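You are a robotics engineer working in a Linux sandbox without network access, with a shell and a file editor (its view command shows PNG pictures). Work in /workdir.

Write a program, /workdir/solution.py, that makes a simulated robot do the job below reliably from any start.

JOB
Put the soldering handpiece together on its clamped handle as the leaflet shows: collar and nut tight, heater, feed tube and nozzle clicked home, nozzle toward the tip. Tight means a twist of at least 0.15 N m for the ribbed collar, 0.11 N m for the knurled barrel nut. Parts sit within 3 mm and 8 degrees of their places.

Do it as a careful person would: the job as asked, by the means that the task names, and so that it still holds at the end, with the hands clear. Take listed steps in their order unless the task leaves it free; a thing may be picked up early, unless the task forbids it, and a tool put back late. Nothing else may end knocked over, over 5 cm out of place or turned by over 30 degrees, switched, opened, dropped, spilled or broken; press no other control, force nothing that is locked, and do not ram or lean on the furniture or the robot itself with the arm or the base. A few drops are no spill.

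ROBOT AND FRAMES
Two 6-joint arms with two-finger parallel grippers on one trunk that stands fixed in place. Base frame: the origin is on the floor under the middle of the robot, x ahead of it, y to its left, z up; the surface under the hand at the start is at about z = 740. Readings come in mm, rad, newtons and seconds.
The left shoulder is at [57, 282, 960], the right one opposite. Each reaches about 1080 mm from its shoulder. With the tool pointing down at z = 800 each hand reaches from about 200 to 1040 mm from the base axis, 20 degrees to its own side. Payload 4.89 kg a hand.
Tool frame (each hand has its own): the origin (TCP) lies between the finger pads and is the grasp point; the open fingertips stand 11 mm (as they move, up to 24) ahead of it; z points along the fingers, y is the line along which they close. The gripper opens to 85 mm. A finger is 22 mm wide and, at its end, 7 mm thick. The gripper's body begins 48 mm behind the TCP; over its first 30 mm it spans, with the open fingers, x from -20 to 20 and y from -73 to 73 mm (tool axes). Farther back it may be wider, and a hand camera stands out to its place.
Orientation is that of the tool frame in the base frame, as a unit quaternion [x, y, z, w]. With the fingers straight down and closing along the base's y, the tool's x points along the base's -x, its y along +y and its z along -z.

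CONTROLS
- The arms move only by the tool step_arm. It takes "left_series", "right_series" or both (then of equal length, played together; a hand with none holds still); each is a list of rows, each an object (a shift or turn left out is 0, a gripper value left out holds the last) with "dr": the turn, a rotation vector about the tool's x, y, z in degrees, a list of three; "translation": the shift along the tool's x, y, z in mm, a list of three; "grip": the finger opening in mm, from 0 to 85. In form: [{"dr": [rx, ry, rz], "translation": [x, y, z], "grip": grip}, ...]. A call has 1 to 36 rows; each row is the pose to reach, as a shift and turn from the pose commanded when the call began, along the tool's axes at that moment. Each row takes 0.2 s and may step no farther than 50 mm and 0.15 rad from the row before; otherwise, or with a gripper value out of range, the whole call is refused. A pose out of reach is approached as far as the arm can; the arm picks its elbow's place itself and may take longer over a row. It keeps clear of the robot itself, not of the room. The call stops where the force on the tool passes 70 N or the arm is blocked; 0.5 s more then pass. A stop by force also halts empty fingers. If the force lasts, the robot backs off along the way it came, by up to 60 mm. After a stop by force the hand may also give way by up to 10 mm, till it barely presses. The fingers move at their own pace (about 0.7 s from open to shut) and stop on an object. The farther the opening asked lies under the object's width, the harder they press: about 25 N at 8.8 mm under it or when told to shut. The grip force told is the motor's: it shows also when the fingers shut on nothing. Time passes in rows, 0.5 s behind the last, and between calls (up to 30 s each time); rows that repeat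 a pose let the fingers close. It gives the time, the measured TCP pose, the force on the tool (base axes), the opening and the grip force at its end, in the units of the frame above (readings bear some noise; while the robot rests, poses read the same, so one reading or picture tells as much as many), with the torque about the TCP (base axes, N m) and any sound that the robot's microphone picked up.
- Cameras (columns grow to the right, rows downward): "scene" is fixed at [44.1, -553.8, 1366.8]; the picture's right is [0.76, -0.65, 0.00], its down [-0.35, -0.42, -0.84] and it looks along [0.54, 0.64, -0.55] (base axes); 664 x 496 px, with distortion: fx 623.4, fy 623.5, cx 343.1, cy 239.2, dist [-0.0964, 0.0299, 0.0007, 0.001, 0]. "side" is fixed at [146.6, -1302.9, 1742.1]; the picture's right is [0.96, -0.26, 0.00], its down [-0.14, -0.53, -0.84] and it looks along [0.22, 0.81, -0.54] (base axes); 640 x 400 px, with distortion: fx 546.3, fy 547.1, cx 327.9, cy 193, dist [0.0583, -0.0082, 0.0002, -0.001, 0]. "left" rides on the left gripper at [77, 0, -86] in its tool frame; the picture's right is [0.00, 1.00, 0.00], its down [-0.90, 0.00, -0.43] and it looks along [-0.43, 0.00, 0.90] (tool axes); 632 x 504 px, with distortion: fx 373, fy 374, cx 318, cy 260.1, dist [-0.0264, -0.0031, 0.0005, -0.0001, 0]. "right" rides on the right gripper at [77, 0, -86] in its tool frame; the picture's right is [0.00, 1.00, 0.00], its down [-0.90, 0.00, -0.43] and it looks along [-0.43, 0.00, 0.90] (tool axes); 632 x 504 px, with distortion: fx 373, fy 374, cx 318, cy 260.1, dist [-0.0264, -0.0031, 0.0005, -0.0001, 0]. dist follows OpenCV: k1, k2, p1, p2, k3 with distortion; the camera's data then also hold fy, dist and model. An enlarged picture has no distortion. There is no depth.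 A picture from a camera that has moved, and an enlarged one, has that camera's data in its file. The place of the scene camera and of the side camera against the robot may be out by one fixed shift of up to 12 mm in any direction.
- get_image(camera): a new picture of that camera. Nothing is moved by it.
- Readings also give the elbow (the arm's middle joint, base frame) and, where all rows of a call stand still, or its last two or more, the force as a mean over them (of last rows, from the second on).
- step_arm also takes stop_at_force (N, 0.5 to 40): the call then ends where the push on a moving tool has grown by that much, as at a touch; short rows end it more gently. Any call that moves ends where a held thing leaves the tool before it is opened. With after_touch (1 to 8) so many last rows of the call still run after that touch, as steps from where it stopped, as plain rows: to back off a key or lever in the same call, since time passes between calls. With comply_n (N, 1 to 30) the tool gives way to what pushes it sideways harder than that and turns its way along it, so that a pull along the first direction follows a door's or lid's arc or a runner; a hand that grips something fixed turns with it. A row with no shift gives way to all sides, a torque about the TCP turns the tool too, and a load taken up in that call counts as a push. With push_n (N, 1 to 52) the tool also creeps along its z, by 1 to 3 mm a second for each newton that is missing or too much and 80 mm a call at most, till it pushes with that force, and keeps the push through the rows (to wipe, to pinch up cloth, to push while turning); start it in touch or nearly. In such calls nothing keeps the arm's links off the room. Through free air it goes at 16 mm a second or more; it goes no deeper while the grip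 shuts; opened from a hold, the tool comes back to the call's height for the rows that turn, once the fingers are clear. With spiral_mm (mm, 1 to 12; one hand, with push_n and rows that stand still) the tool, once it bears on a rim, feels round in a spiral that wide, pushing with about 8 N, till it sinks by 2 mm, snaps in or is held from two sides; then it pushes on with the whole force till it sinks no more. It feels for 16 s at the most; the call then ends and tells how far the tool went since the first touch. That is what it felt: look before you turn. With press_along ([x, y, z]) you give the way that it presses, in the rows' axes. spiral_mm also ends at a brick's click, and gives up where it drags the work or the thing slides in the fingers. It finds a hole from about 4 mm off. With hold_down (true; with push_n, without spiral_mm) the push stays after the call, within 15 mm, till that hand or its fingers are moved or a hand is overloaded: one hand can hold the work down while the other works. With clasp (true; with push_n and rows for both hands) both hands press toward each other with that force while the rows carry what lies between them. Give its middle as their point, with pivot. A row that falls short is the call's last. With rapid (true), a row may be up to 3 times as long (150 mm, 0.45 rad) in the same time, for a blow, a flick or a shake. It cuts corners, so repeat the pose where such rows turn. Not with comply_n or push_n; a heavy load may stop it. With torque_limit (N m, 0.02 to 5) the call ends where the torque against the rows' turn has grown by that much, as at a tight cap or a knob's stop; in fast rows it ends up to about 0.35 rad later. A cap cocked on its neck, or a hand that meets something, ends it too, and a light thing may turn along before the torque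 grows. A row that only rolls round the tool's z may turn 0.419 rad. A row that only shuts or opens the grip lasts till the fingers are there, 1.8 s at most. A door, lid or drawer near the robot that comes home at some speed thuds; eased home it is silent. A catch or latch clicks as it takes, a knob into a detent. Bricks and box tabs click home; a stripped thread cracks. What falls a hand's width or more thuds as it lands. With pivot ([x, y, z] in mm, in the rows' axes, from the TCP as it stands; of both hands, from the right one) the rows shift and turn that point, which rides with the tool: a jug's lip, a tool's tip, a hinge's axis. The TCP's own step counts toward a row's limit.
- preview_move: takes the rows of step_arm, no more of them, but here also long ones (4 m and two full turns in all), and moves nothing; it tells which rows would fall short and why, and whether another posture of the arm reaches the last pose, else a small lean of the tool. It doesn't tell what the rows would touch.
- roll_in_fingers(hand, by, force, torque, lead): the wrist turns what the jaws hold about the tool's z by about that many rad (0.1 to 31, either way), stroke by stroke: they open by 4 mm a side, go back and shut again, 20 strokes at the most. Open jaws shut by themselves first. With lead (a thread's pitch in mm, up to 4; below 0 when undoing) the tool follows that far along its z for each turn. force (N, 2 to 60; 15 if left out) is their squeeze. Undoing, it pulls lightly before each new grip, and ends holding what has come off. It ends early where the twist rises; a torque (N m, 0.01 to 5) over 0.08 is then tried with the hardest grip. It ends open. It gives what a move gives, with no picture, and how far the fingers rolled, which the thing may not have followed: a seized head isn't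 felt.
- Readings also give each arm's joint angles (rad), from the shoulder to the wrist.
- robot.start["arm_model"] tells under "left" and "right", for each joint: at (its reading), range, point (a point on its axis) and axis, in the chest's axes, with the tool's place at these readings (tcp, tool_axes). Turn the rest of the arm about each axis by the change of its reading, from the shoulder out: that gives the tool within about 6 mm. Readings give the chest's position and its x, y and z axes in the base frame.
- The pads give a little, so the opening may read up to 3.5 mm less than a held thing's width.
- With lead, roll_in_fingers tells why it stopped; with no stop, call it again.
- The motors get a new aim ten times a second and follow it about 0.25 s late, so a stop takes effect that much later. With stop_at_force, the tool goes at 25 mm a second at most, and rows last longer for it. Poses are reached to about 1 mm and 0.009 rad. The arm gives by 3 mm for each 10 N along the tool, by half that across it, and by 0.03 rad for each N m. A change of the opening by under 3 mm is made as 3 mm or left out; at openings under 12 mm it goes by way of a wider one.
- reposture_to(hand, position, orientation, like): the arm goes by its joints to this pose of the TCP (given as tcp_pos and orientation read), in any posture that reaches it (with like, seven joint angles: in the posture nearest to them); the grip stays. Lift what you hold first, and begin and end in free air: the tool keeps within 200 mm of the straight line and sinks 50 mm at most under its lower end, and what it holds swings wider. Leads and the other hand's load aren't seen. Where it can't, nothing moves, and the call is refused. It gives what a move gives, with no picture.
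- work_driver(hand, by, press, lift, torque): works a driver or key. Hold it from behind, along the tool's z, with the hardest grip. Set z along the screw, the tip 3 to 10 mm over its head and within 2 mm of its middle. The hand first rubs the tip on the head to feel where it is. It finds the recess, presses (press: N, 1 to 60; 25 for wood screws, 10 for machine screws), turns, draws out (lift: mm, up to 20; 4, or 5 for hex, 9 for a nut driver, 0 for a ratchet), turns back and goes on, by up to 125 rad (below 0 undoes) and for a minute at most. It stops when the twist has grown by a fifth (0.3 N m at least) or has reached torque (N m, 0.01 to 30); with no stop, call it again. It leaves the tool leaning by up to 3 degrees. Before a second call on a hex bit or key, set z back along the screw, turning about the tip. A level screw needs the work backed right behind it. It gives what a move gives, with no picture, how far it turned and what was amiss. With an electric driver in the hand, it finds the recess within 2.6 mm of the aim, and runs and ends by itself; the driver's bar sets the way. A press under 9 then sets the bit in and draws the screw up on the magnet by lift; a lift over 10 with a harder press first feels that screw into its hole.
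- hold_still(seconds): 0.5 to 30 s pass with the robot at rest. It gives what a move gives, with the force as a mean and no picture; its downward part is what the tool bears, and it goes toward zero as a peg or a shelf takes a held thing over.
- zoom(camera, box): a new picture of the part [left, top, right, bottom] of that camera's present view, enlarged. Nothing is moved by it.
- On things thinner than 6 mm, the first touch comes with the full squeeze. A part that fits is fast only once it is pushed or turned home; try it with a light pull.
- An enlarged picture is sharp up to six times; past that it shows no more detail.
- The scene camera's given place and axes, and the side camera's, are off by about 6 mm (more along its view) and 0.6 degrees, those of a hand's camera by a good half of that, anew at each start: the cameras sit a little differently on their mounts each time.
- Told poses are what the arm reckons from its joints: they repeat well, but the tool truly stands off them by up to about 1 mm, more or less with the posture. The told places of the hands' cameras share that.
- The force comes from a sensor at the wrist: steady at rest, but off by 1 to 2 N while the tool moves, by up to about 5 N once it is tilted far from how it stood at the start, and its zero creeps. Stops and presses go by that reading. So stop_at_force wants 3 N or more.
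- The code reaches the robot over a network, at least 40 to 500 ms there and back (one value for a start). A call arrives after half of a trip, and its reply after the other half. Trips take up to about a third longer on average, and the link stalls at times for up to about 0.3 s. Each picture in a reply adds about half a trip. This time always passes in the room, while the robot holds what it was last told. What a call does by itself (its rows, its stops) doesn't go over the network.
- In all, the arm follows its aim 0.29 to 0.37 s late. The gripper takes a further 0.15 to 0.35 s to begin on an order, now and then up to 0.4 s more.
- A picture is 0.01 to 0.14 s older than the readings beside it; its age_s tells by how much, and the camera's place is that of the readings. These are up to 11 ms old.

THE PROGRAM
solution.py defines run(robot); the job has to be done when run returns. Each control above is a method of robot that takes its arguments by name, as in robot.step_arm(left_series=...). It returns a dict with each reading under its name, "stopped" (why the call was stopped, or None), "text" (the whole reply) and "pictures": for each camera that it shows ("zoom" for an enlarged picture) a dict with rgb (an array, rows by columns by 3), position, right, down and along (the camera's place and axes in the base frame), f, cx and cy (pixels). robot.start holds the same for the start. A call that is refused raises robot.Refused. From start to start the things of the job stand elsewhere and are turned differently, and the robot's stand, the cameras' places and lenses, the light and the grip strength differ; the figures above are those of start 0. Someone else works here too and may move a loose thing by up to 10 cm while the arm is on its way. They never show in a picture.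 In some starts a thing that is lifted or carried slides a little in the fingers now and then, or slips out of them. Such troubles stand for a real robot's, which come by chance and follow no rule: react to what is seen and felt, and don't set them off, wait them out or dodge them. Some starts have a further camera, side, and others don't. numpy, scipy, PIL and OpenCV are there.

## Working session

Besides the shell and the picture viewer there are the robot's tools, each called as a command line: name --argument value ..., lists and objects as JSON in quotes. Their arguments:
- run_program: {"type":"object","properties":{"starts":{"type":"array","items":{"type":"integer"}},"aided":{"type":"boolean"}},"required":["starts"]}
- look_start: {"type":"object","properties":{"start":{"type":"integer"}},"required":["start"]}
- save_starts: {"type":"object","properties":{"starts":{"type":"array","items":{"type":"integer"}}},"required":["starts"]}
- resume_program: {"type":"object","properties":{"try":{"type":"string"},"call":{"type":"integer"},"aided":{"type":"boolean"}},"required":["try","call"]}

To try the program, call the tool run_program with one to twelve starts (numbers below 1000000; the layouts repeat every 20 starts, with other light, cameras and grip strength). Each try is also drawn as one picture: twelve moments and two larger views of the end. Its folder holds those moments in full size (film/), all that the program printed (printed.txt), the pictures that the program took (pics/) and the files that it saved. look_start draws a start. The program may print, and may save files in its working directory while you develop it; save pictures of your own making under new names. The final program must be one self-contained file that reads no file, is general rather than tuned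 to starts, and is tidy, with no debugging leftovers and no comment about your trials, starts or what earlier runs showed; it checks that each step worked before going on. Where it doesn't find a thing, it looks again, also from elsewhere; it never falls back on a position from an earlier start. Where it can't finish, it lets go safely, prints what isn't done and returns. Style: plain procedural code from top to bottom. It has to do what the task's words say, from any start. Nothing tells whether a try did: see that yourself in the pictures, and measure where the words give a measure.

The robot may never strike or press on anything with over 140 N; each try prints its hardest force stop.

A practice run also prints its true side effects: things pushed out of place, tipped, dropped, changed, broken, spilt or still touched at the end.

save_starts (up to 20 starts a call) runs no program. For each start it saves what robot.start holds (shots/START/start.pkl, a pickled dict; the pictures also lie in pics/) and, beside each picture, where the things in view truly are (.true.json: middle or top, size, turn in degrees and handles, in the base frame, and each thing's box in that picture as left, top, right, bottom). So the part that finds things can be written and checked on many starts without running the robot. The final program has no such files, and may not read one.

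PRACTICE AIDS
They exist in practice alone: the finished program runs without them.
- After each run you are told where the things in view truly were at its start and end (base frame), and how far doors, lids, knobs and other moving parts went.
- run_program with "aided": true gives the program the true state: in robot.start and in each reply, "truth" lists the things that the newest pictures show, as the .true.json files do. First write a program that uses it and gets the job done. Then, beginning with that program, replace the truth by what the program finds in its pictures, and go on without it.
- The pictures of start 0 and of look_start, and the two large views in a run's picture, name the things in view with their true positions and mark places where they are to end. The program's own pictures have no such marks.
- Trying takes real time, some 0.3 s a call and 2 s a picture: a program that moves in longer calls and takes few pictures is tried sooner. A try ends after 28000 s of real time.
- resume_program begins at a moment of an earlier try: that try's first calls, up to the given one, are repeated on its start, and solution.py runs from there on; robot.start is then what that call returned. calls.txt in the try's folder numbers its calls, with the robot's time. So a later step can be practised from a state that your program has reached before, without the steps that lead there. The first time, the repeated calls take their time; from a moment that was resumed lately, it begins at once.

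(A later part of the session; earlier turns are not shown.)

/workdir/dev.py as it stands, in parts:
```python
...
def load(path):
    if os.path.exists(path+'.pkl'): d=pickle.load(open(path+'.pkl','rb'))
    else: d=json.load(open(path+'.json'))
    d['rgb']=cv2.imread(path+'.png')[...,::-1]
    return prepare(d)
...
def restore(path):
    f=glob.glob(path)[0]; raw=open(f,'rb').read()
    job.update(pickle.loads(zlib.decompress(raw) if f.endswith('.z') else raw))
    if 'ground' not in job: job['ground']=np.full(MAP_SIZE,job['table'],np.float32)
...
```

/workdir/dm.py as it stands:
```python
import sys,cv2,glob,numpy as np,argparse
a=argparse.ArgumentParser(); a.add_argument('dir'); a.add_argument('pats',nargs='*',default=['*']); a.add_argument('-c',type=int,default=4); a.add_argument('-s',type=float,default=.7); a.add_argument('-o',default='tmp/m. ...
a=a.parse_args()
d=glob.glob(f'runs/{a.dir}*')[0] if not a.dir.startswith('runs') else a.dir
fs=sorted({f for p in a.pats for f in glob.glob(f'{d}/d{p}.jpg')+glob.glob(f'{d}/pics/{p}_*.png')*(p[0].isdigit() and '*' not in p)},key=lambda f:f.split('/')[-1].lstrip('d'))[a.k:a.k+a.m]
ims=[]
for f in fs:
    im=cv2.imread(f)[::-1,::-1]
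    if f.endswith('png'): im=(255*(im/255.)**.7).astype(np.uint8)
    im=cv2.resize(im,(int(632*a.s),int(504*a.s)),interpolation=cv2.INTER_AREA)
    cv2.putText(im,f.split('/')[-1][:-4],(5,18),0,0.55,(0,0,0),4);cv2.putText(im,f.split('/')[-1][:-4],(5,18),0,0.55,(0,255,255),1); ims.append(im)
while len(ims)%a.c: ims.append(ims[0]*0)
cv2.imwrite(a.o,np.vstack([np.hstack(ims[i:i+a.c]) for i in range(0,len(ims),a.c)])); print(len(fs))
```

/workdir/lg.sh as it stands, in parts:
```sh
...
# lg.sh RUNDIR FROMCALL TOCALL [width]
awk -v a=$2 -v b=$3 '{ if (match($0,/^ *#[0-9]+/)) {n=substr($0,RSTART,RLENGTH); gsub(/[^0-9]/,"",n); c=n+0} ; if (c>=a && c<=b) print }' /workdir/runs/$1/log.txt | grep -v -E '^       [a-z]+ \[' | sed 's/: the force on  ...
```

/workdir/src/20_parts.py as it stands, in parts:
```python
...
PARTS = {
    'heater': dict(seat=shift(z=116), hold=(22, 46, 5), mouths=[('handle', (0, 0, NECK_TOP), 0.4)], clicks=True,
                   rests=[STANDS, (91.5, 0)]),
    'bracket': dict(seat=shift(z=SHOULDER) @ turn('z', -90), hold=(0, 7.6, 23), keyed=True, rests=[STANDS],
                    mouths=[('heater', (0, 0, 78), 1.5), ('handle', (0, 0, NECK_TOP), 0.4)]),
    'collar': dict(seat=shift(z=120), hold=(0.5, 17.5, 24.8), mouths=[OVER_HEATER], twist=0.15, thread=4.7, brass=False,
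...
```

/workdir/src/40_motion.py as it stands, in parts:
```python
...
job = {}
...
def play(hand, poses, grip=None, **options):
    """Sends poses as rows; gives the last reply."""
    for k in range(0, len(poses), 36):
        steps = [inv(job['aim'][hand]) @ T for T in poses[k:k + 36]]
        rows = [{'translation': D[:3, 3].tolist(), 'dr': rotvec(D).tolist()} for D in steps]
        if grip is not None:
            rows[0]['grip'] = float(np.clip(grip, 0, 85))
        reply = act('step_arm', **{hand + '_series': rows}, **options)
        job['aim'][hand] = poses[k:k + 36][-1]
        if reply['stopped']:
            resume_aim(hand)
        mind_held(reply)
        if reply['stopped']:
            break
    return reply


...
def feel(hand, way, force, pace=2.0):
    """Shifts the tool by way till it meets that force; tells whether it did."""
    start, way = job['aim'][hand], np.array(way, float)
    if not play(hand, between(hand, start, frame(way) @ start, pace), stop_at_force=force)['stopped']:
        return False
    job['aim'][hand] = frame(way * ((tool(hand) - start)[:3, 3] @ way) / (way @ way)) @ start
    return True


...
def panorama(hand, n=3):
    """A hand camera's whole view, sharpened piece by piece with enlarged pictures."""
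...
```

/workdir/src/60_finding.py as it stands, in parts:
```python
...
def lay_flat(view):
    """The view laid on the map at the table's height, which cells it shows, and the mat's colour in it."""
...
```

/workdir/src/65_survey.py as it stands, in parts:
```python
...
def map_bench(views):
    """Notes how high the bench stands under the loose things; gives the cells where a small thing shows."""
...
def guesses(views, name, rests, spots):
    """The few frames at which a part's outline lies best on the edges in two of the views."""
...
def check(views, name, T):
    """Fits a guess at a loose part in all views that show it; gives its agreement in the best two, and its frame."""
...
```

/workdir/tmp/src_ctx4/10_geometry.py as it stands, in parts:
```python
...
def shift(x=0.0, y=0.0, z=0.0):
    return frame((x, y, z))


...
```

View /workdir/runs/018_start57/film.png

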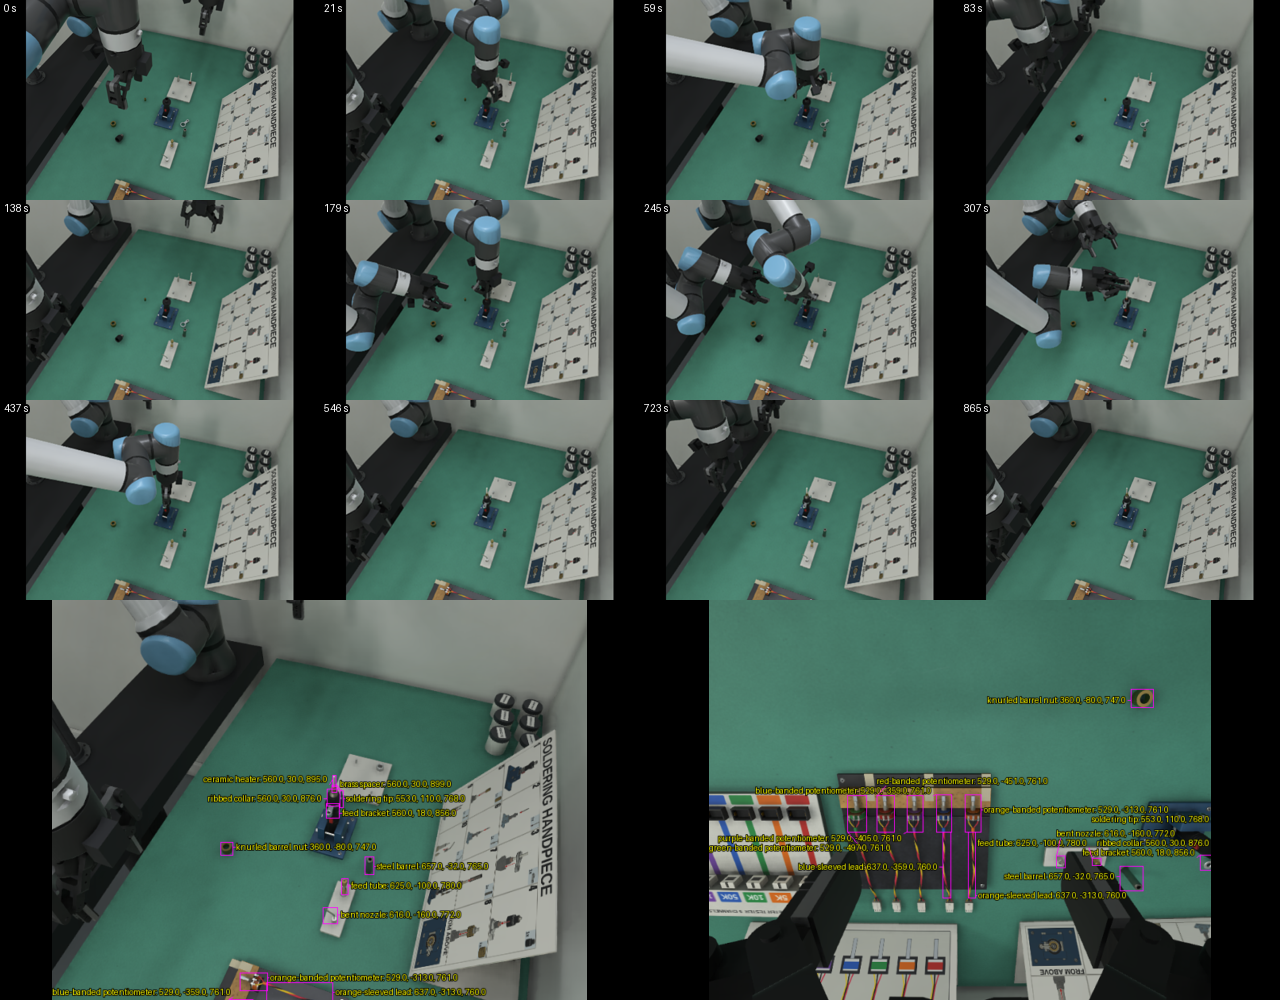

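```bash
cd /workdir && grep -E "found tip|^way tip|Setback|confirm tip" runs/018_start57/log.txt; echo; grep -E "found barrel|^way barrel|Setback|confirm barrel" runs/018_start62/log.txt; ls runs/018_start57/pics | wc -l;  ls runs/018_start57/pics | sed -n '300,330p' | tr '\n' ' '; ls runs/018_start57/v*.pkl | xargs -n1 basename | tr '\n' ' '
```

```text
found tip 0.75 [550.15 240.64 776.53] tilt 0
way tip fit left 0.2 slant 0 0 [ 0.   0.  38.9] 23 17 over 0 spin 0
confirm tip 0.78 [ 0.43 -0.1  -0.  ]
Setback: the tip slipped out of the fingers.
found tip 0.63 [521.49 230.01 744.98] tilt 90
Setback: there is no room to take the tip.
found tip 0.63 [521.56 229.95 745.26] tilt 89
Setback: there is no room to take the tip.
found tip 0.64 [602.95  19.51 768.53] tilt 0
way tip fit right 2.8 slant 15 15 [-1.92  0.   38.1 ] 20 17 over 0 spin 0
confirm tip -0.19 [0.1 0.  0. ]
Setback: the tip is no longer where it was.
found tip 0.61 [521.72 230.18 745.11] tilt 89
Setback: there is no room to take the tip.

found barrel 0.88 [692.32  67.96 764.21] tilt 0
Setback: the left arm does not reach its aim.
way barrel fit left 0.3 slant 0 0 [ 0.    0.   51.38] 27 21 over 0 spin 0
confirm barrel 0.87 [ 0.2  -0.33 -0.  ]
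Setback: the barrel slipped out of the fingers.
found barrel 0.89 [691.54  67.96 764.21] tilt 0
way barrel fit left 0.3 slant 0 0 [ 0.    0.   51.38] 27 21 over 0 spin 0
confirm barrel 0.87 [ 0.02 -0.56 -0.  ]
534
345_zoom.png 346_zoom.json 346_zoom.png 347_zoom.json 347_zoom.png 348_zoom.json 348_zoom.png 349_zoom.json 349_zoom.png 350_zoom.json 350_zoom.png 351_zoom.json 351_zoom.png 352_zoom.json 352_zoom.png 353_zoom.json 353_zoom.png 356_left.json 356_left.png 357_zoom.json 357_zoom.png 358_zoom.json 358_zoom.png 359_zoom.json 359_zoom.png 360_zoom.json 360_zoom.png 361_zoom.json 361_zoom.png 362_zoom.json 362_zoom.png v005.pkl v006.pkl v010.pkl v012.pkl v013.pkl v015.pkl v017.pkl v019.pkl v023.pkl v025.pkl v026.pkl v028.pkl v030.pkl v032.pkl v045.pkl v055.pkl v067.pkl v077.pkl v080.pkl v089.pkl v090.pkl v092.pkl v093.pkl v103.pkl v106.pkl v115.pkl v116.pkl v118.pkl v119.pkl v124.pkl v125.pkl v134.pkl v137.pkl v146.pkl v147.pkl v149.pkl v150.pkl v152.pkl v153.pkl v155.pkl v156.pkl v166.pkl v181.pkl v184.pkl v193.pkl v194.pkl v196.pkl v197.pkl v206.pkl v209.pkl v225.pkl v228.pkl v229.pkl v230.pkl v243.pkl v253.pkl v265.pkl v275.pkl v284.pkl v287.pkl v288.pkl v289.pkl v302.pkl v312.pkl v324.pkl v334.pkl v343.pkl v346.pkl v347.pkl v348.pkl v361.pkl v371.pkl v383.pkl v393.pkl v396.pkl v405.pkl v408.pkl v409.pkl v410.pkl v423.pkl v433.pkl v445.pkl v455.pkl 
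```

```bash
cd /workdir && cat >> dev.py <<'EOF'
def raw_pic(f):
    d=json.load(open(f)); d['rgb']=cv2.imread(f[:-5]+'.png')[...,::-1]; return d
def pano(run,n):
    "rebuilds the panorama that ended with call n of a run"
    d=glob.glob(f'/workdir/runs/{run}*')[0]; m=pickle.load(open(f'{d}/v{n:03d}.pkl','rb'))
    fs=[f for f in sorted(glob.glob(f'{d}/pics/*.json'),key=lambda f:int(os.path.basename(f).split('_')[0])) if 'true' not in f]
    ks=[k for k,f in enumerate(fs) if 'zoom' not in f and k+9<len(fs) and all('zoom' in g for g in fs[k+1:k+10]) and np.allclose(json.load(open(f))['position'],m['told'][:3,3],atol=.02)]
    k=min(ks,key=lambda k:abs(int(os.path.basename(fs[k]).split('_')[0])-(n-9)))
    queue=[raw_pic(f) for f in fs[k:k+10]]; g=globals(); old=g['act'],g['keep']
    g['act']=lambda c,**a:{'pictures':{x:queue[0] for x in ('zoom','left','right')} if queue else None,'_':queue.pop(0)}
    g['keep']=lambda v:None
    job['read'][m['hand']+'_gripper_width']=85
    v=panorama(m['hand']); g['act'],g['keep']=old; v['n']=n; return v
def panos(run):
    d=glob.glob(f'/workdir/runs/{run}*')[0]
    return [int(f[-7:-4]) for f in sorted(glob.glob(d+'/v*.pkl')) for m in [pickle.load(open(f,'rb'))] if abs(m['centre'][0]-950)<60 and 1000<m['f']<1250]
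EOF
cat > tmp/h1.py <<'EOF'
from dev import *
run='018_start57'; restore(f'runs/{run}/s222*'); print(panos(run))
views=[pano(run,n) for n in panos(run)[4:8]]
spots=map_bench(views)
im=np.dstack([(job['ground']-job['table']).clip(0,40)*6]*3).astype(np.uint8); im[spots]=(0,0,255)
x,y=553-200,110+600; cv2.circle(im,(y,x),8,(0,255,0))
tiles=[im[x-150:x+150,y-150:y+150]]+[lay_flat(v)[0][x-150:x+150,y-150:y+150,::-1] for v in views]
cv2.imwrite('tmp/m.png',cv2.resize(np.hstack(tiles),None,fx=1.25,fy=1.25))
print(check(views,'tip',shift(553,110,job['table']))[0])
for T in guesses(views,'tip',PARTS['tip']['rests'][:1],spots): print(T[:3,3])
EOF
./py tmp/h1.py
```

```text
[45, 55, 67, 77, 243, 253, 265, 275, 302, 312, 324, 334, 361, 371, 383, 393, 423, 433, 445, 455]
       tip [553.   110.   768.53] tilt 0 [0.69 0.69] [ 0.    0.55 -0.88 -0.    0.  ] yellow -0.03
0.6878211755481334
[ 640.   -110.    748.28]
[598.    34.   748.28]
[604.    22.   740.28]
[ 602.   -104.    740.28]
```

View /workdir/tmp/m.png

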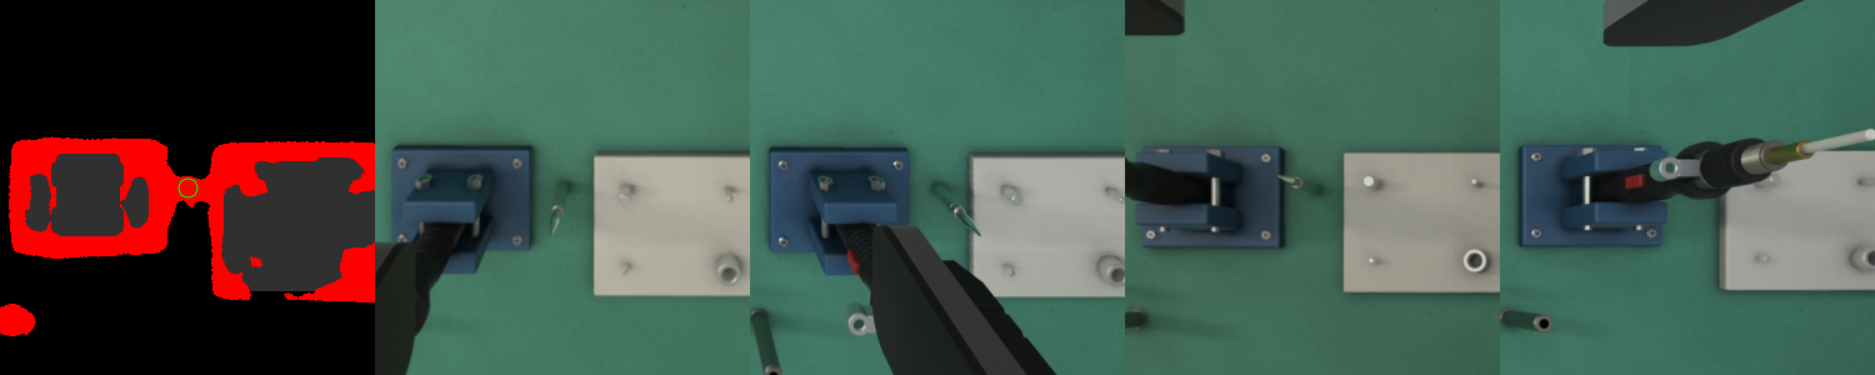

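```bash
cd /workdir && f(){ echo "== $1: $2"; grep -v -E '^       [a-z]+ \[|^found' runs/018_start$1/log.txt | grep -m${5:-1} -B$3 -A$4 "$2" | sed 's/: the force on the tool changed.*//; s/_series//; s/step_arm //; s/stop_at_force/F/' | cut -c1-230; }; f 53 "nozzle and its place" 5 3; f 54 "no room to look" 4 9; f 54 "tip and its" 5 5; f 56 "does not reach" 6 3; f 62 "does not reach" 6 3; f 72 "nut caught" 8 8
```

```text
== 53: nozzle and its place
gauge nozzle  [0.49 0.71 0.63 0.75] slid [ 0.04 -0.09 -0.01] [0.09 0.04 0.2 ] [-0.   -0.92  0.27] [0.51 1.11 0.31]
gauge nozzle wide [0.52 0.71 0.64 0.75] slid [ 0.02 -0.08 -0.04] [ 0.07 -0.04  2.13] [-0.   -0.91  0.3 ] [0.53 1.08 0.27]
align nozzle off [0.05 0.08 0.23] tilts [ 0.16  0.15 -2.65]
gauge nozzle  [0.4  0.77 0.7  0.7 ] slid [-0.03  0.39  0.02] [ 0.19 -0.15 -0.05] [-0.17 -0.78  0.18] [0.35 1.09 0.49]
gauge nozzle wide [0.41 0.76 0.69 0.69] slid [-0.03  0.39 -0.07] [ 0.12 -0.   -3.53] [-0.17 -0.78  0.25] [0.39 1.07 0.41]
Setback: the nozzle and its place are not seen clearly.
watch left ahead -40 theirs -78 azimuth -50 [6.6  2.2  1.54 1.4  1.45 1.86 2.17 2.61 3.49 3.63]
gauge nozzle wide [0.57 0.79 0.56 0.72] slid [-0.02  0.    0.02] [ 0.02 -0.05 -3.87] [ 0.15 -0.65  0.36] [0.21 1.55 0.17]
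align nozzle off [ 1.17 -1.54 14.22] tilts [ 0.31 -0.27  3.79]
== 54: no room to look
way bracket fit right 4.1 slant 30 30 [-9.9   0.   25.81] 37 31 over 0 spin 0
confirm bracket 0.93 [-0.56 -0.42  0.16]
   #125 t=234 {'right': 1, 'F': 5} [649.8, -54.9, 787.8] F [0.6, 1.2, 1.7] w 37.2 | 
   #126 t=237 {'right': 7, 'F': 5} [655.1, -43.3, 766.3] F [0.8, 1.1, 1.5] w 37.2 | 
Setback: there is no room to look from the side.
Setback: there is no room to look from the side.
Setback: there is no room to look from the side.
   #141 t=276 {'right': 6, 'F': 3} [407.4, 26.4, 770.0] F [0.5, 1.5, 1.2] w 23.2 | 
   #142 t=278 {'right': 9, 'F': 3} [407.2, 26.2, 766.5] F [0.7, 1.3, 2.3] w 23.2 | stopped in row 6 (right hand)
== snap setback_bracket call 152 t 296.8 cpu 66
way bracket fit left 3.0 slant 25 25 [-7.61  0.   26.46] 37 28 over 0 spin 0
confirm bracket 0.92 [-0.48  0.36  0.91]
   #156 t=317 {'left': 1, 'F': 5} [421.0, 39.3, 788.5] F [0.0, -0.3, -0.3] w 36.9 | 
   #157 t=319 {'left': 7, 'F': 5} [412.0, 33.6, 766.1] F [0.0, -0.2, 0.0] w 36.9 | 
== 54: tip and its
gauge tip  [0.48 0.86 0.85 0.85] slid [-0.05  0.03  0.01] [-0.05 -0.06  0.  ] [-0.44  0.52  0.19] [ 0.19 -0.12 -0.22]
gauge tip wide [0.48 0.86 0.85 0.85] slid [-0.05  0.03  0.01] [-0.05 -0.06  0.  ] [-0.44  0.52  0.19] [ 0.19 -0.12 -0.22]
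align tip off [-0.12  0.55  0.23] tilts [-0.01 -0.05  0.  ]
gauge tip  [0.22 0.83 0.86 0.83] slid [-0.59  1.48  0.46] [-0.03 -0.01  0.  ] [-0.6   0.59  0.05] [ 0.04 -0.38 -0.03]
gauge tip wide [0.22 0.83 0.86 0.83] slid [-0.59  1.48  0.46] [-0.03 -0.01  0.  ] [-0.6   0.59  0.05] [ 0.04 -0.38 -0.03]
Setback: the tip and its place are not seen clearly.
watch right ahead 42 theirs -31 azimuth 42 [2.2  1.28 0.63 0.33 0.24 0.33 0.71 1.08 1.01 1.19 1.63 2.28]
gauge tip wide [0.78 0.88 0.69 0.79] slid [-1.47  0.43 -0.11] [ 0.08  0.22 -0.  ] [ 0.44 -0.45  0.33] [-0.4   1.38 -0.46]
align tip off [ 1.43  0.15 13.88] tilts [0.22 0.34 0.  ]
gauge tip  [0.78 0.87 0.73 0.75] slid [ 0.04 -0.   -0.07] [ 0.04  0.18 -0.  ] [0.49 0.07 0.35] [-0.32  0.85 -0.49]
align tip off [-0.35 -0.22 -0.17] tilts [-0.11  0.13  0.  ]
== 56: does not reach
   #354 t=813 {'right': 5, 'F': 5} [616.8, -52.5, 836.8] F [0.4, 0.1, 0.6] w 23.9 | 
   #355 t=815 {'right': 7, 'F': 5} [621.3, -50.7, 812.5] F [0.1, 0.0, -0.1] w 23.9 | 
watch left ahead -36 theirs 75 azimuth -36 [7.06 3.23 1.09 0.4  0.31 0.48 0.95 0.79 0.81 1.09 1.68]
   #359 t=827 {'left': 13} [396.7, 168.8, 984.7] F [1.2, 1.2, 0.9] w 84.9 | left hand out of reach, approached as far as the arm can: row 13 (row 13: the arm would meet the robot's body; short by 14.0 mm and 0.0 rad)
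   #360 t=828 {'left': 1} [396.5, 168.9, 984.7] F [1.5, 1.1, 0.9] w 84.9 | left hand out of reach, approached as far as the arm can: row 1 (row 1: the arm would meet the robot's body; short by 14.0 mm and 0.0 rad)
   #361 t=829 {'left': 1} [396.5, 168.9, 984.7] F [1.3, 0.9, 0.7] w 84.9 | left hand out of reach, approached as far as the arm can: row 1 (row 1: the arm would meet the robot's body; short by 14.0 mm and 0.0 rad)
Setback: the left arm does not reach its aim.
watch left ahead -36 theirs 75 azimuth -26 [7.06 3.23 1.09 0.4  0.31 0.48 0.95 0.79 0.81 1.09 1.68]
gauge tube wide [0.78 0.76 0.67 0.75] slid [-0.19 -0.42 -0.69] [-0.04  0.2   0.01] [0.53 0.86 0.44] [-1.33  1.2  -0.68]
align tube off [-0.46 -0.36 14.48] tilts [-0.28  0.14  0.  ]
== 62: does not reach
   #139 t=232 {'right': 7, 'F': 4} [557.2, 26.2, 878.5] F [1.6, 0.3, 0.9] w 22.4 | stopped in row 7 (right hand)
sunk bracket 1.2
watch left ahead -38 theirs 72 azimuth -37 [1.97 1.11 0.56 0.26 0.22 0.45 0.95 0.75 0.79 1.09 1.69]
   #144 t=240 {'left': 9} [396.9, 155.8, 973.1] F [-0.5, 0.5, 0.5] w 85.2 | left hand out of reach, approached as far as the arm can: row 9 (row 9: the arm would meet the robot's body; short by 14.0 mm and 0.0 rad)
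   #145 t=241 {'left': 1} [396.7, 155.9, 973.0] F [-0.4, 0.4, 0.3] w 85.2 | left hand out of reach, approached as far as the arm can: row 1 (row 1: the arm would meet the robot's body; short by 14.0 mm and 0.0 rad)
   #146 t=242 {'left': 1} [396.7, 155.9, 973.0] F [-0.5, 0.1, 0.5] w 85.2 | left hand out of reach, approached as far as the arm can: row 1 (row 1: the arm would meet the robot's body; short by 14.0 mm and 0.0 rad)
Setback: the left arm does not reach its aim.
== snap setback_bracket call 152 t 253.4 cpu 70
watch right ahead 42 theirs -52 azimuth 22 [2.11 1.29 0.72 0.42 0.4  0.64 0.66 0.4  0.42 0.71 1.23 2.   3.05]
examine bracket 0.75 [-0.07  0.05 -0.  ] [ 0.28 -0.1   0.19 -0.09  0.62  0.88] over 0.2
== 72: nut caught
   #355 t=767 {'right': 14, 'F': 7} [556.4, 27.6, 960.2] F [-0.7, -0.5, 1.5] w 22.4 | 
enter nut False depth 9.1
   #356 t=768 {'right': 25, 'F': 4} [556.5, 27.7, 960.2] F [-0.9, -0.3, 0.5] w 22.4 | stopped in row 3 (right hand)
sunk nut 44.1
   #358 t=771 {'right': 25, 'F': 6} [556.9, 27.9, 960.3] F [-0.5, -0.3, 0.3] w 22.4 | stopped in row 4 (right hand)
sunk nut 44.2
   #360 t=774 {'right': 25, 'F': 6} [556.5, 27.5, 960.4] F [-0.3, -0.2, 0.6] w 22.4 | stopped in row 4 (right hand)
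sunk nut 44.3
Setback: the nut caught on its way down.
watch left ahead -38 theirs 29 azimuth -38 [2.25 2.41 3.06 2.28 1.49 1.29 1.35 1.62]
gauge nut wide [0.86 0.68 0.68 0.72] slid [ 0.02 -0.04 -0.03] [ 0.16 -0.55 -0.03] [ 0.6  -0.53  0.34] [-0.2   0.34 -0.68]
align nut off [ 0.6  -1.1  13.59] tilts [-0.25 -0.38 -0.  ]
gauge nut  [0.86 0.46 0.34 0.7 ] slid [ 0.04  0.01 -0.23] [ 0.04 -0.37 -0.01] [-0.21 -1.1   0.29] [ 0.08  1.47 -0.41]
align nut off [0.81 1.46 0.13] tilts [ 0.08 -0.17 -0.  ]
gauge nut  [0.86 0.52 0.7  0.71] slid [-0.08 -0.02  0.1 ] [ 0.16 -0.09 -0.02] [ 0.75 -0.71  0.61] [-1.28  1.29 -0.63]
align nut off [-0.66 -0.76 -0.4 ] tilts [-0.09 -0.25 -0.  ]
   #377 t=799 {'right': 14, 'F': 7} [557.0, 27.2, 981.6] F [-1.0, -0.5, 0.1] w 22.4 | 
```

```bash
cd /workdir && for s in 61 68; do echo == $s; grep -E "^found (bracket|collar|barrel)|^way (bracket|collar|barrel)|^confirm (bracket|collar|barrel)|Setback" runs/018_start$s/log.txt | cut -c1-150 | uniq; done
```

```text
== 61
found barrel 0.90 [473.19  43.31 764.46] tilt 0
found collar 0.82 [532.38 -39.83 752.13] tilt 109
found bracket 0.81 [ 756.21 -104.83  743.61] tilt 0
way bracket fit right 6.0 slant 30 30 [ 9.9  -0.   25.81] 28 34 over 0 spin 0
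confirm bracket 0.00 [  0.01  -0.09 -21.09]
Setback: the bracket is no longer where it was.
found barrel 0.90 [473.41  43.52 764.46] tilt 0
found collar 0.82 [533.14 -40.   752.11] tilt 108
found bracket 0.79 [735.2  -11.91 743.61] tilt 0
way bracket fit right 3.9 slant 30 30 [ 9.9   0.   25.31] 31 34 over 0 spin 0
confirm bracket 0.87 [0.89 0.31 0.07]
way collar fit right 3.2 slant 38 70 [-14.46   0.    23.98] 39 36 over 0 spin 0
confirm collar 0.69 [ 1.45  1.53 -0.42]
way barrel fit left 0.2 slant 0 0 [ 0.    0.   51.38] 27 24 over 0 spin 0
confirm barrel 0.92 [ 1.1   0.62 -0.  ]
== 68
found bracket 0.80 [552.7  -46.07 744.35] tilt 0
found collar 0.72 [709.88  84.48 752.99] tilt 109
found barrel 0.61 [638.89 214.31 748.23] tilt 93
way bracket fit right 3.2 slant 25 25 [ 7.61  0.   26.46] 37 28 over 0 spin 0
confirm bracket 0.01 [ 0.01 -0.01 -1.38]
Setback: the bracket is no longer where it was.
found collar 0.72 [709.84  84.61 752.93] tilt 109
found barrel 0.67 [640.26 214.65 747.7 ] tilt 92
found bracket 0.80 [498.16   4.22 744.35] tilt 0
way bracket fit left 3.0 slant 25 25 [-7.61 -0.   26.46] 37 28 over 0 spin 0
confirm bracket 0.84 [ 1.58 -1.33 -0.19]
way collar fit right 8.0 slant 39 70 [ 0.46  0.   22.48] 33 33 over 0 spin 0
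confirm collar 0.57 [-1.36 -0.99  0.62]
Setback: the collar lies a little elsewhere than planned.
way collar fit right 10.6 slant 39 70 [-1.04  0.   22.48] 30 33 over 0 spin 0
confirm collar 0.59 [0.12 0.19 0.22]
way barrel stage left 2.8 slant 8 8 [29.5   0.   14.65] 27 27 over -144 spin 0
confirm barrel 0.41 [-4.41  0.01  6.23]
Setback: the barrel is no longer where it was.
found barrel 0.64 [639.94 214.57 747.49] tilt 91
way barrel stage left 2.6 slant 1 1 [27.    0.   18.38] 24 27 over -144 spin 0
confirm barrel 0.52 [-3.28 -2.08  4.89]
Setback: the barrel lies a little elsewhere than planned.
way barrel stage left 2.8 slant 9 8 [26.5   0.   15.15] 27 27 over -144 spin 0
confirm barrel 0.45 [-0.19  2.34  0.85]
Setback: the barrel is no longer where it was.
found barrel 0.66 [640.02 214.9  748.87] tilt 88
way barrel fit left 2.3 slant 18 70 [23.01  0.   28.17] 24 24 over 0 spin 0
confirm barrel 0.67 [ 1.09 -0.26  4.65]
```

```bash
cd /workdir && ./py dm.py runs/018_start68 '*pick*' -c 4 -s 0.7 -k 3 -m 12
```

```text
11
```

View /workdir/tmp/m.png

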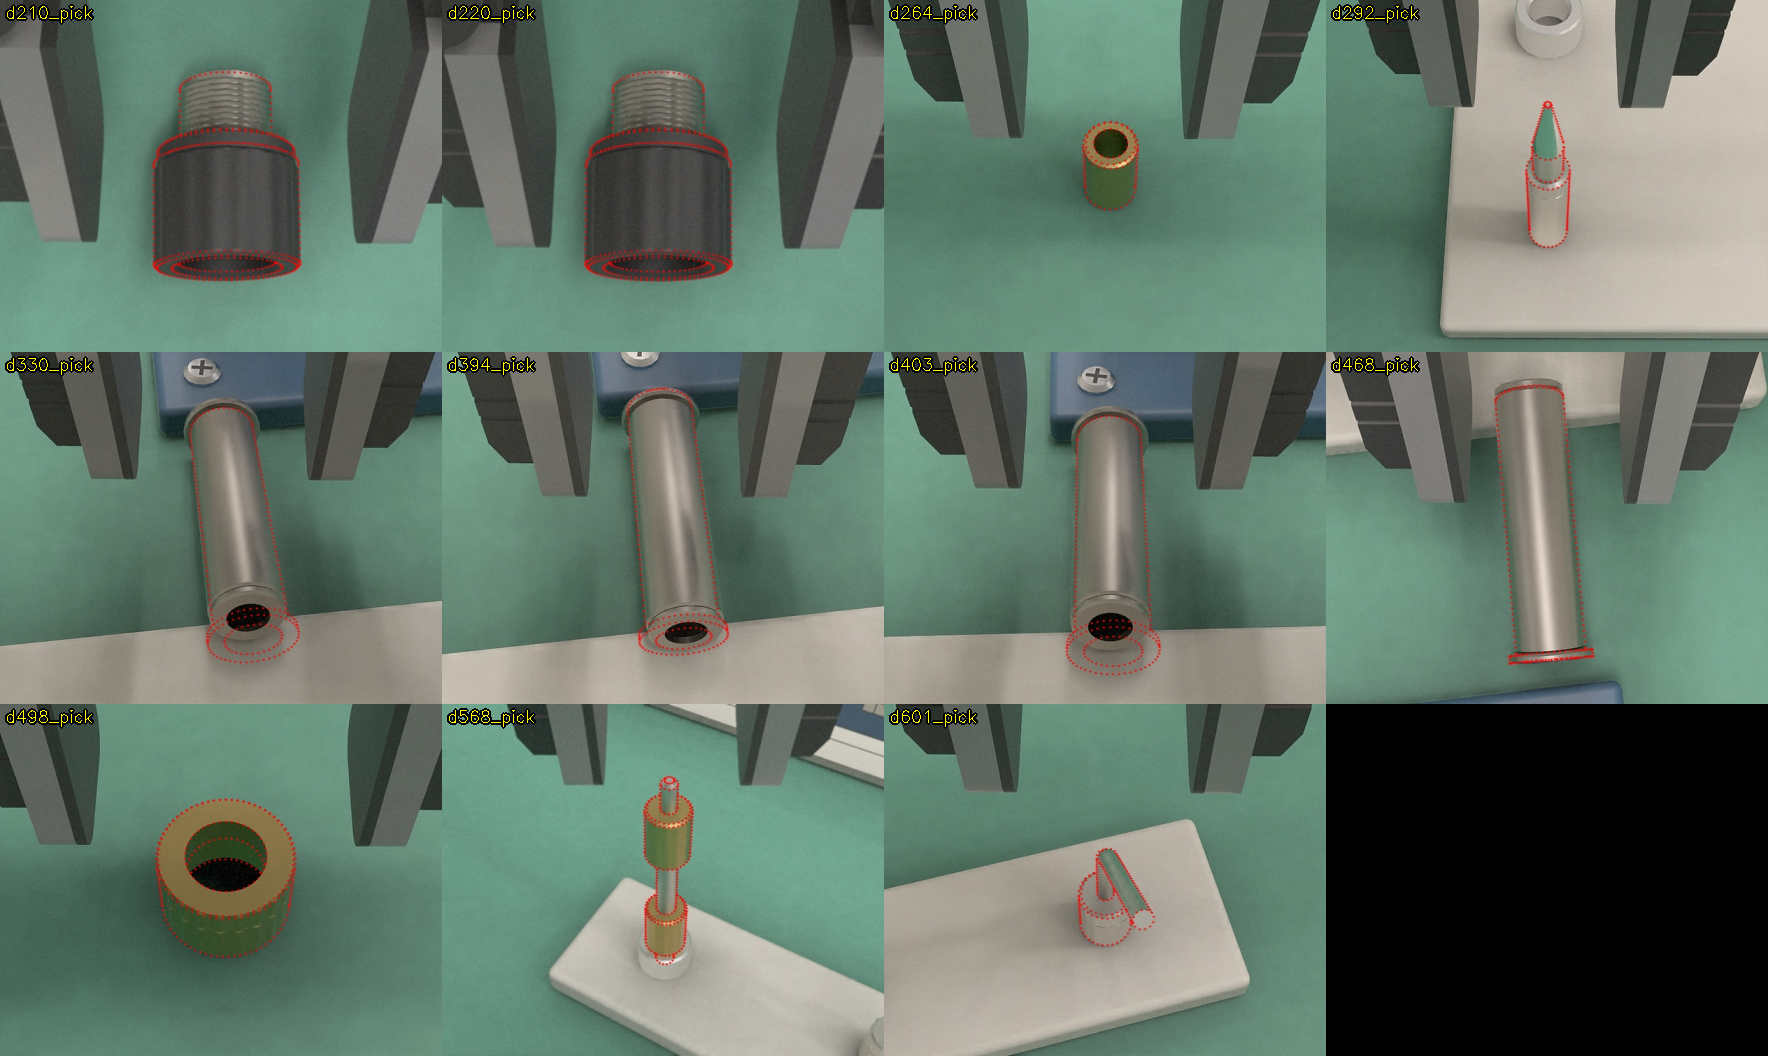

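```bash
cd /workdir && ./py dm.py runs/018_start54 '293*' '294*' '296*' '297*' -c 4 -s 0.75 -o tmp/a.png; ./py dm.py runs/018_start53 '382*' '383*' '385*' '386*' -c 4 -s 0.75 -o tmp/b.png; ./py -c "
import cv2,numpy as np
cv2.imwrite('tmp/m.png',np.vstack([cv2.imread('tmp/a.png'),cv2.imread('tmp/b.png')]))"; python3 -c "
import json;print([t for t in json.load(open('shots/8/pics/000_scene.true.json'))['things'] if 'barrel' in t['name'] or 'bracket' in t['name']])"
```

```text
4
4
[{'name': 'feed bracket', 'centre': [546.0, -38.0, 744.0], 'size': [46.0, 23.0, 8.0], 'yaw': 129.0, 'tilt': 0, 'foot_top_z': [740.0, 748.0], 'box': [270, 371, 289, 397]}, {'name': 'steel barrel', 'centre': [638.0, 215.0, 751.0], 'size': [15.0, 15.0, 50.0], 'yaw': -4.0, 'tilt': 81, 'foot_top_z': [738.0, 764.0], 'box': [355, 257, 367, 283]}, {'name': 'knurled barrel nut', 'centre': [443.0, 154.0, 747.0], 'size': [23.0, 23.0, 15.0], 'yaw': -144.0, 'tilt': 0, 'foot_top_z': [740.0, 755.0], 'box': [246, 274, 260, 288]}]
```

View /workdir/tmp/m.png

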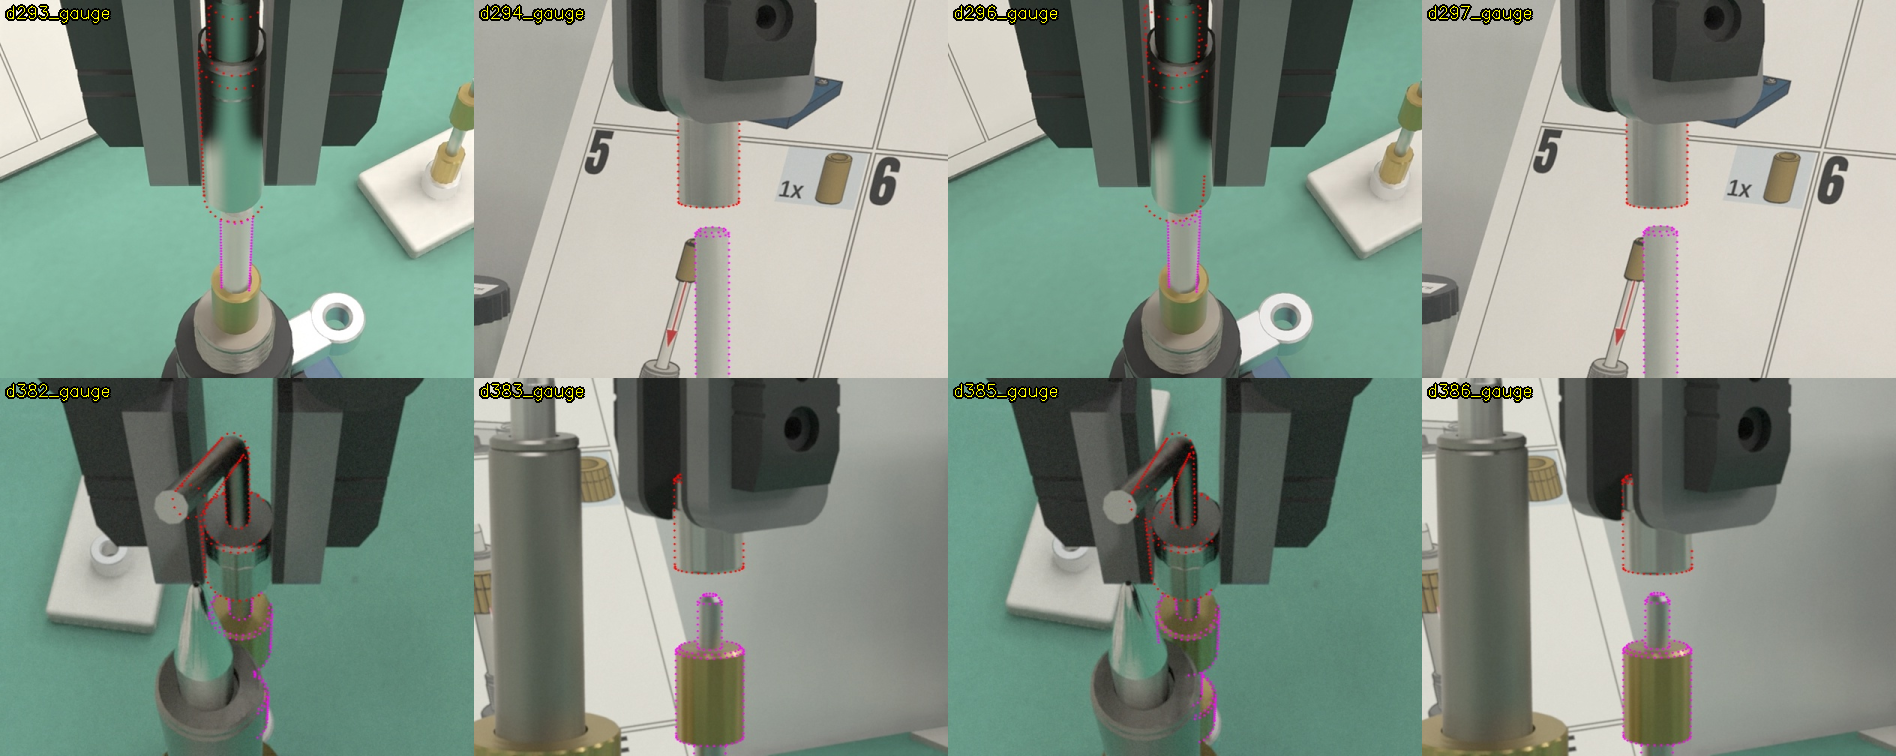

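```bash
cd /workdir && cat > tmp/gs.py <<'EOF'
import re,glob,sys,numpy as np,collections
st=collections.defaultdict(list)
for f in sorted(glob.glob(f'runs/{sys.argv[1]}_*/log.txt')):
    first=False
    for l in open(f):
        if l.startswith('way'): first=True
        if l.startswith('gauge'):
            a=[np.array(x.split(),float) for x in re.findall(r'\[([^\]]*)\]',l)]; n=l.split()[1]
            if first: st[n].append((f[9:16],a))
            first=False
for n,v in st.items():
    print(n,'own',np.array([a[0][0] for _,a in v]).round(2))
    print('   side',np.array([a[0][2] for _,a in v]).round(2))
    for k,t in enumerate('xyz'): print('   ',t,np.array([a[1][k] for _,a in v]).round(1))
    print('    rot',np.array([np.linalg.norm(a[2]) for _,a in v]).round(0))
EOF
./py tmp/gs.py 018 | tr -s ' ' | cut -c1-200; cat tmp/g3.py
```

```text
heater own [0.9 0.81 0.86 0.92 0.8 0.82 0.84 0.92 0.86 0.93 0.87 0.91]
 side [0.69 0.76 0.72 0.75 0.74 0.75 0.77 0.76 0.76 0.73 0.73 0.77]
 x [ 0. 0.2 -0.8 -0.4 -0.4 -0.8 -0.6 -0.8 -0.4 -0.4 -0.5 -0.6]
 y [ 0.3 -0.8 0.1 0.7 0.5 -0.8 -0.5 0.3 0.5 -0.7 -0.3 0.7]
 z [ 0. -0.5 0.5 0.1 -0.1 0.1 0.2 0. -0.1 0.4 1. 0.2]
 rot [0. 0. 0. 0. 0. 0. 0. 0. 0. 0. 0. 0.]
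bracket own [0.78 0.79 0.86 0.8 0.81 0.81 0.62 0.82 0.74 0.8 0.86 0.89]
 side [0.66 0.69 0.62 0.69 0.71 0.73 0.67 0.68 0.72 0.53 0.74 0.53]
 x [ 0. -0.2 -0.5 1.1 -0.4 0.4 0.4 0. 0.1 1.6 -0.5 0.1]
 y [ 0.4 -0.7 0.2 0.6 0.4 -0.7 -0.4 0.2 -0.7 0.7 -0.5 -0.4]
 z [-1.4 -0.8 -0.2 -0.5 -0.9 -1.3 -1.2 -1.6 -1.7 -0.1 0.6 -0.5]
 rot [1. 0. 1. 2. 1. 1. 1. 1. 1. 1. 6. 1.]
collar own [0.78 0.74 0.72 0.73 0.7 0.72 0.74 0.71 0.68 0.71 0.73]
 side [0.63 0.5 0.9 0.64 0.91 0.62 0.63 0.58 0.85 0.46 0.81]
 x [-1.4 1.2 -1.1 -1.7 -1.2 -0.8 -0.6 -0. -0.2 -0.1 -1.6]
 y [ 0.4 -0.7 0.4 -0.7 -0.9 -0.7 0.2 0.2 0.6 -0.6 0.6]
 z [ 0.9 -1.3 -0.9 -0.3 1. 0.1 -0.7 -0.5 -0.3 0.5 1.3]
 rot [0. 0. 0. 0. 0. 0. 2. 0. 0. 0. 0.]
spacer own [0.88 0.83 0.83 0.74 0.85 0.71 0.82 0.85 0.83 0.74 0.78]
 side [0.61 0.59 0.54 0.55 0.62 0.69 0.49 0.58 0.5 0.51 0.63]
 x [-0. -0.1 -0.1 -0.1 -0.6 -0. -0.3 0.1 0.6 0.1 0. ]
 y [ 0.4 -0.6 0.5 0.7 0.4 -1. 0.5 0.3 -0.5 -0.4 0.9]
 z [-0.5 -0.6 -1.1 -0.5 -0.6 -0.5 -1.4 -1. -0.9 -0.4 0. ]
 rot [0. 0. 0. 0. 0. 0. 0. 0. 0. 0. 0.]
tip own [0.79 0.79 0.83 0.8 0.86 0.77 0.86 0.82 0.85 0.8 ]
 side [0.78 0.8 0.85 0.66 0.71 0.69 0.8 0.72 0.57 0.75]
 x [ 0.1 -0. -0.2 -0.6 -0.1 -0.5 -0.4 -0. -0.1 -0. ]
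 y [ 0.4 -1. 0.2 0.6 -0.7 0.5 0.4 -0.6 -0.4 1. ]
 z [-0. -0.5 -0.1 -0.2 -0.1 -0.1 -0.1 -0. 0.5 0. ]
 rot [0. 0. 0. 0. 0. 0. 0. 0. 0. 0.]
barrel own [0.87 0.83 0.78 0.89 0.88 0.87 0.87 0.75 0.78 0.92]
 side [0.71 0.69 0.81 0.83 0.81 0.81 0.84 0.81 0.76 0.8 ]
 x [ 0.3 0.4 -0.1 -0.6 -0.5 -0.1 -0.3 0.2 -0.4 0.2]
 y [ 0.4 -0.9 0.3 0.6 -0.5 0.5 0.6 -0.6 -0.3 -0.3]
 z [ 0.4 0.4 -0.1 0.4 0.4 0. -0. -0.2 -3.4 -0. ]
 rot [0. 0. 0. 0. 0. 0. 0. 0. 4. 0.]
nut own [0.74 0.8 0.86 0.85 0.87 0.89 0.83 0.78 0.75 0.87]
 side [0.72 0.7 0.71 0.72 0.77 0.6 0.7 0.74 0.67 0.74]
 x [-0.1 -0.3 -0.9 0.1 -0.3 -1. -0.5 -0.1 -0. -0.6]
 y [-1.4 -0.8 0.2 0.6 -0.3 0.2 0.4 0.8 -0.4 -0.4]
 z [-0.1 -0.3 0.1 -0.2 0.7 -0.2 0.2 0.5 0.7 -1.3]
 rot [0. 0. 0. 0. 0. 0. 0. 0. 0. 0.]
tube own [0.7 0.77 0.77 0.78 0.77 0.82 0.61 0.75 0.74 0.82]
 side [0.49 0.72 0.72 0.67 0.69 0.73 0.74 0.75 0.52 0.73]
 x [-0.3 1. 0.6 -0.2 0.1 -0. 0.1 0.6 0.6 0.2]
 y [-1. 0.8 0.5 -0.4 0.1 -0.2 -0.9 0.6 -0.4 -0.2]
 z [-0.1 -0.6 -0.5 -0.7 -0.1 -0.7 -0.1 -0.1 0.3 -0.6]
 rot [0. 0. 0. 0. 0. 0. 0. 0. 0. 0.]
nozzle own [0.62 0.68 0.72 0.69 0.76 0.63 0.84 0.68 0.66 0.72 0.7 0.73 0.73 0.72
 0.78 0.63 0.56 0.46 0.49 0.57 0.6 ]
 side [0.66 0.68 0.69 0.62 0.48 0.47 0.72 0.69 0.73 0.65 0.65 0.62 0.78 0.68
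 0.73 0.66 0.52 0.68 0.7 0.62 0.43]
 x [-0.5 -0.8 0. -0.1 -0.9 -0. -0.4 0.1 -0.5 0.4 0. 0. -0.4 -0.6
 -0. 0.1 -0. -0.1 -1. -0.5 -0.7]
 y [-1.1 0.5 1.1 0.3 0.6 -0.2 -0.8 -0.8 -0.8 -0.7 -0.7 -1. 0.4 -0.6
 -0.6 -0.4 -0.9 0.2 -0.3 -0.3 -0.3]
 z [ 1.4 0.9 -0. -0. -0. -0.1 1. 1.4 2.5 1. 1.4 1. -0.6 -0.8
 -0.1 0.5 1. -0. 0.8 0.4 0.4]
 rot [ 7. 1. 1. 2. 0. 2. 12. 8. 11. 8. 7. 3. 0. 1. 1. 12. 6. 0.
 10. 14. 2.]
"replay first gauges of run 017"
from dev import *
import dev,re,sys,time,io,contextlib
def cases(s):
    d=f'runs/017_start{s}'; L=[l for l in open(d+'/log.txt') if not l.startswith('      ')]
    snapf=None; dirty=False
    picks=sorted(int(f.split('/')[-1][1:4]) for f in glob.glob(d+'/d*pick.jpg')); gs=sorted(int(f.split('/')[-1][1:4]) for f in glob.glob(d+'/d*gauge.jpg'))
    for i,l in enumerate(L):
        if l.startswith('== snap'): w=l.split(); snapf=f'{d}/s{int(w[4]):03d}_{w[2]}.pkl.z'; dirty=False
        if l.startswith('found'): dirty=True
        if l.startswith('way') and ' fit ' in l and not dirty and L[i+2].startswith('   #') and i+4<len(L) and L[i+4].startswith('gauge'):
            name,hand=l.split()[1],l.split()[3]; x=[float(t) for t in re.findall(r'-?\d+\.\d*',L[i+1].split('[')[1])]
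            n=int(L[i+2].split()[0][1:]); tk=json.loads(re.search(r'\} (\[.*?\])',L[i+2]).group(1))
            yield d,snapf,name,hand,x,tk,max(p for p in picks if p<n),min(g for g in gs if g>n),L[i+4]
def replay(d,snapf,name,hand,x,tk,pick,g,old,disturb=None):
    restore(snapf); at=resting(job['things'].pop(name),x); pv=loadv(d,pick)
    low,high,width=PARTS[name]['hold']
    held=inv(frame(tk,pv['tool'][:3,:3]))@at
    centre, axis = apply(held, (0, 0, (low + high) / 2)), held[:3, 2]
    squared = Rotation.from_rotvec(np.cross(axis, axis * (1, 0, 1))).as_matrix()
    held=frame(centre * (1, 0, 1), squared) @ frame(-centre) @ held
    if disturb is not None: held=frame(centre)@nudge(disturb)@frame(-centre)@held
    vs={hand:loadv(d,g),other(hand):loadv(d,g+1)}; vs[hand]['fingers']=shroud(width-.4)
    dev.look=lambda h,*a: vs[h]; dev.tool=lambda h: vs[h]['tool']; job['held']=(name,hand,held); job['read'][hand+'_gripper_width']=width
    onto,mouth,_=PARTS[name]['mouths'][0]
    os.chdir('tmp/out')
    try: return gauge(onto,mouth,True)
    except Trouble as t: print(t)
    finally: os.chdir('/workdir')
os.makedirs('tmp/out',exist_ok=True)
if __name__=='__main__':
  for s in sys.argv[1:]:
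    for c in cases(s):
        t=time.process_time(); print(s,c[7],c[8].split(']')[0].split('[')[1],end=' -> '); replay(*c)
```

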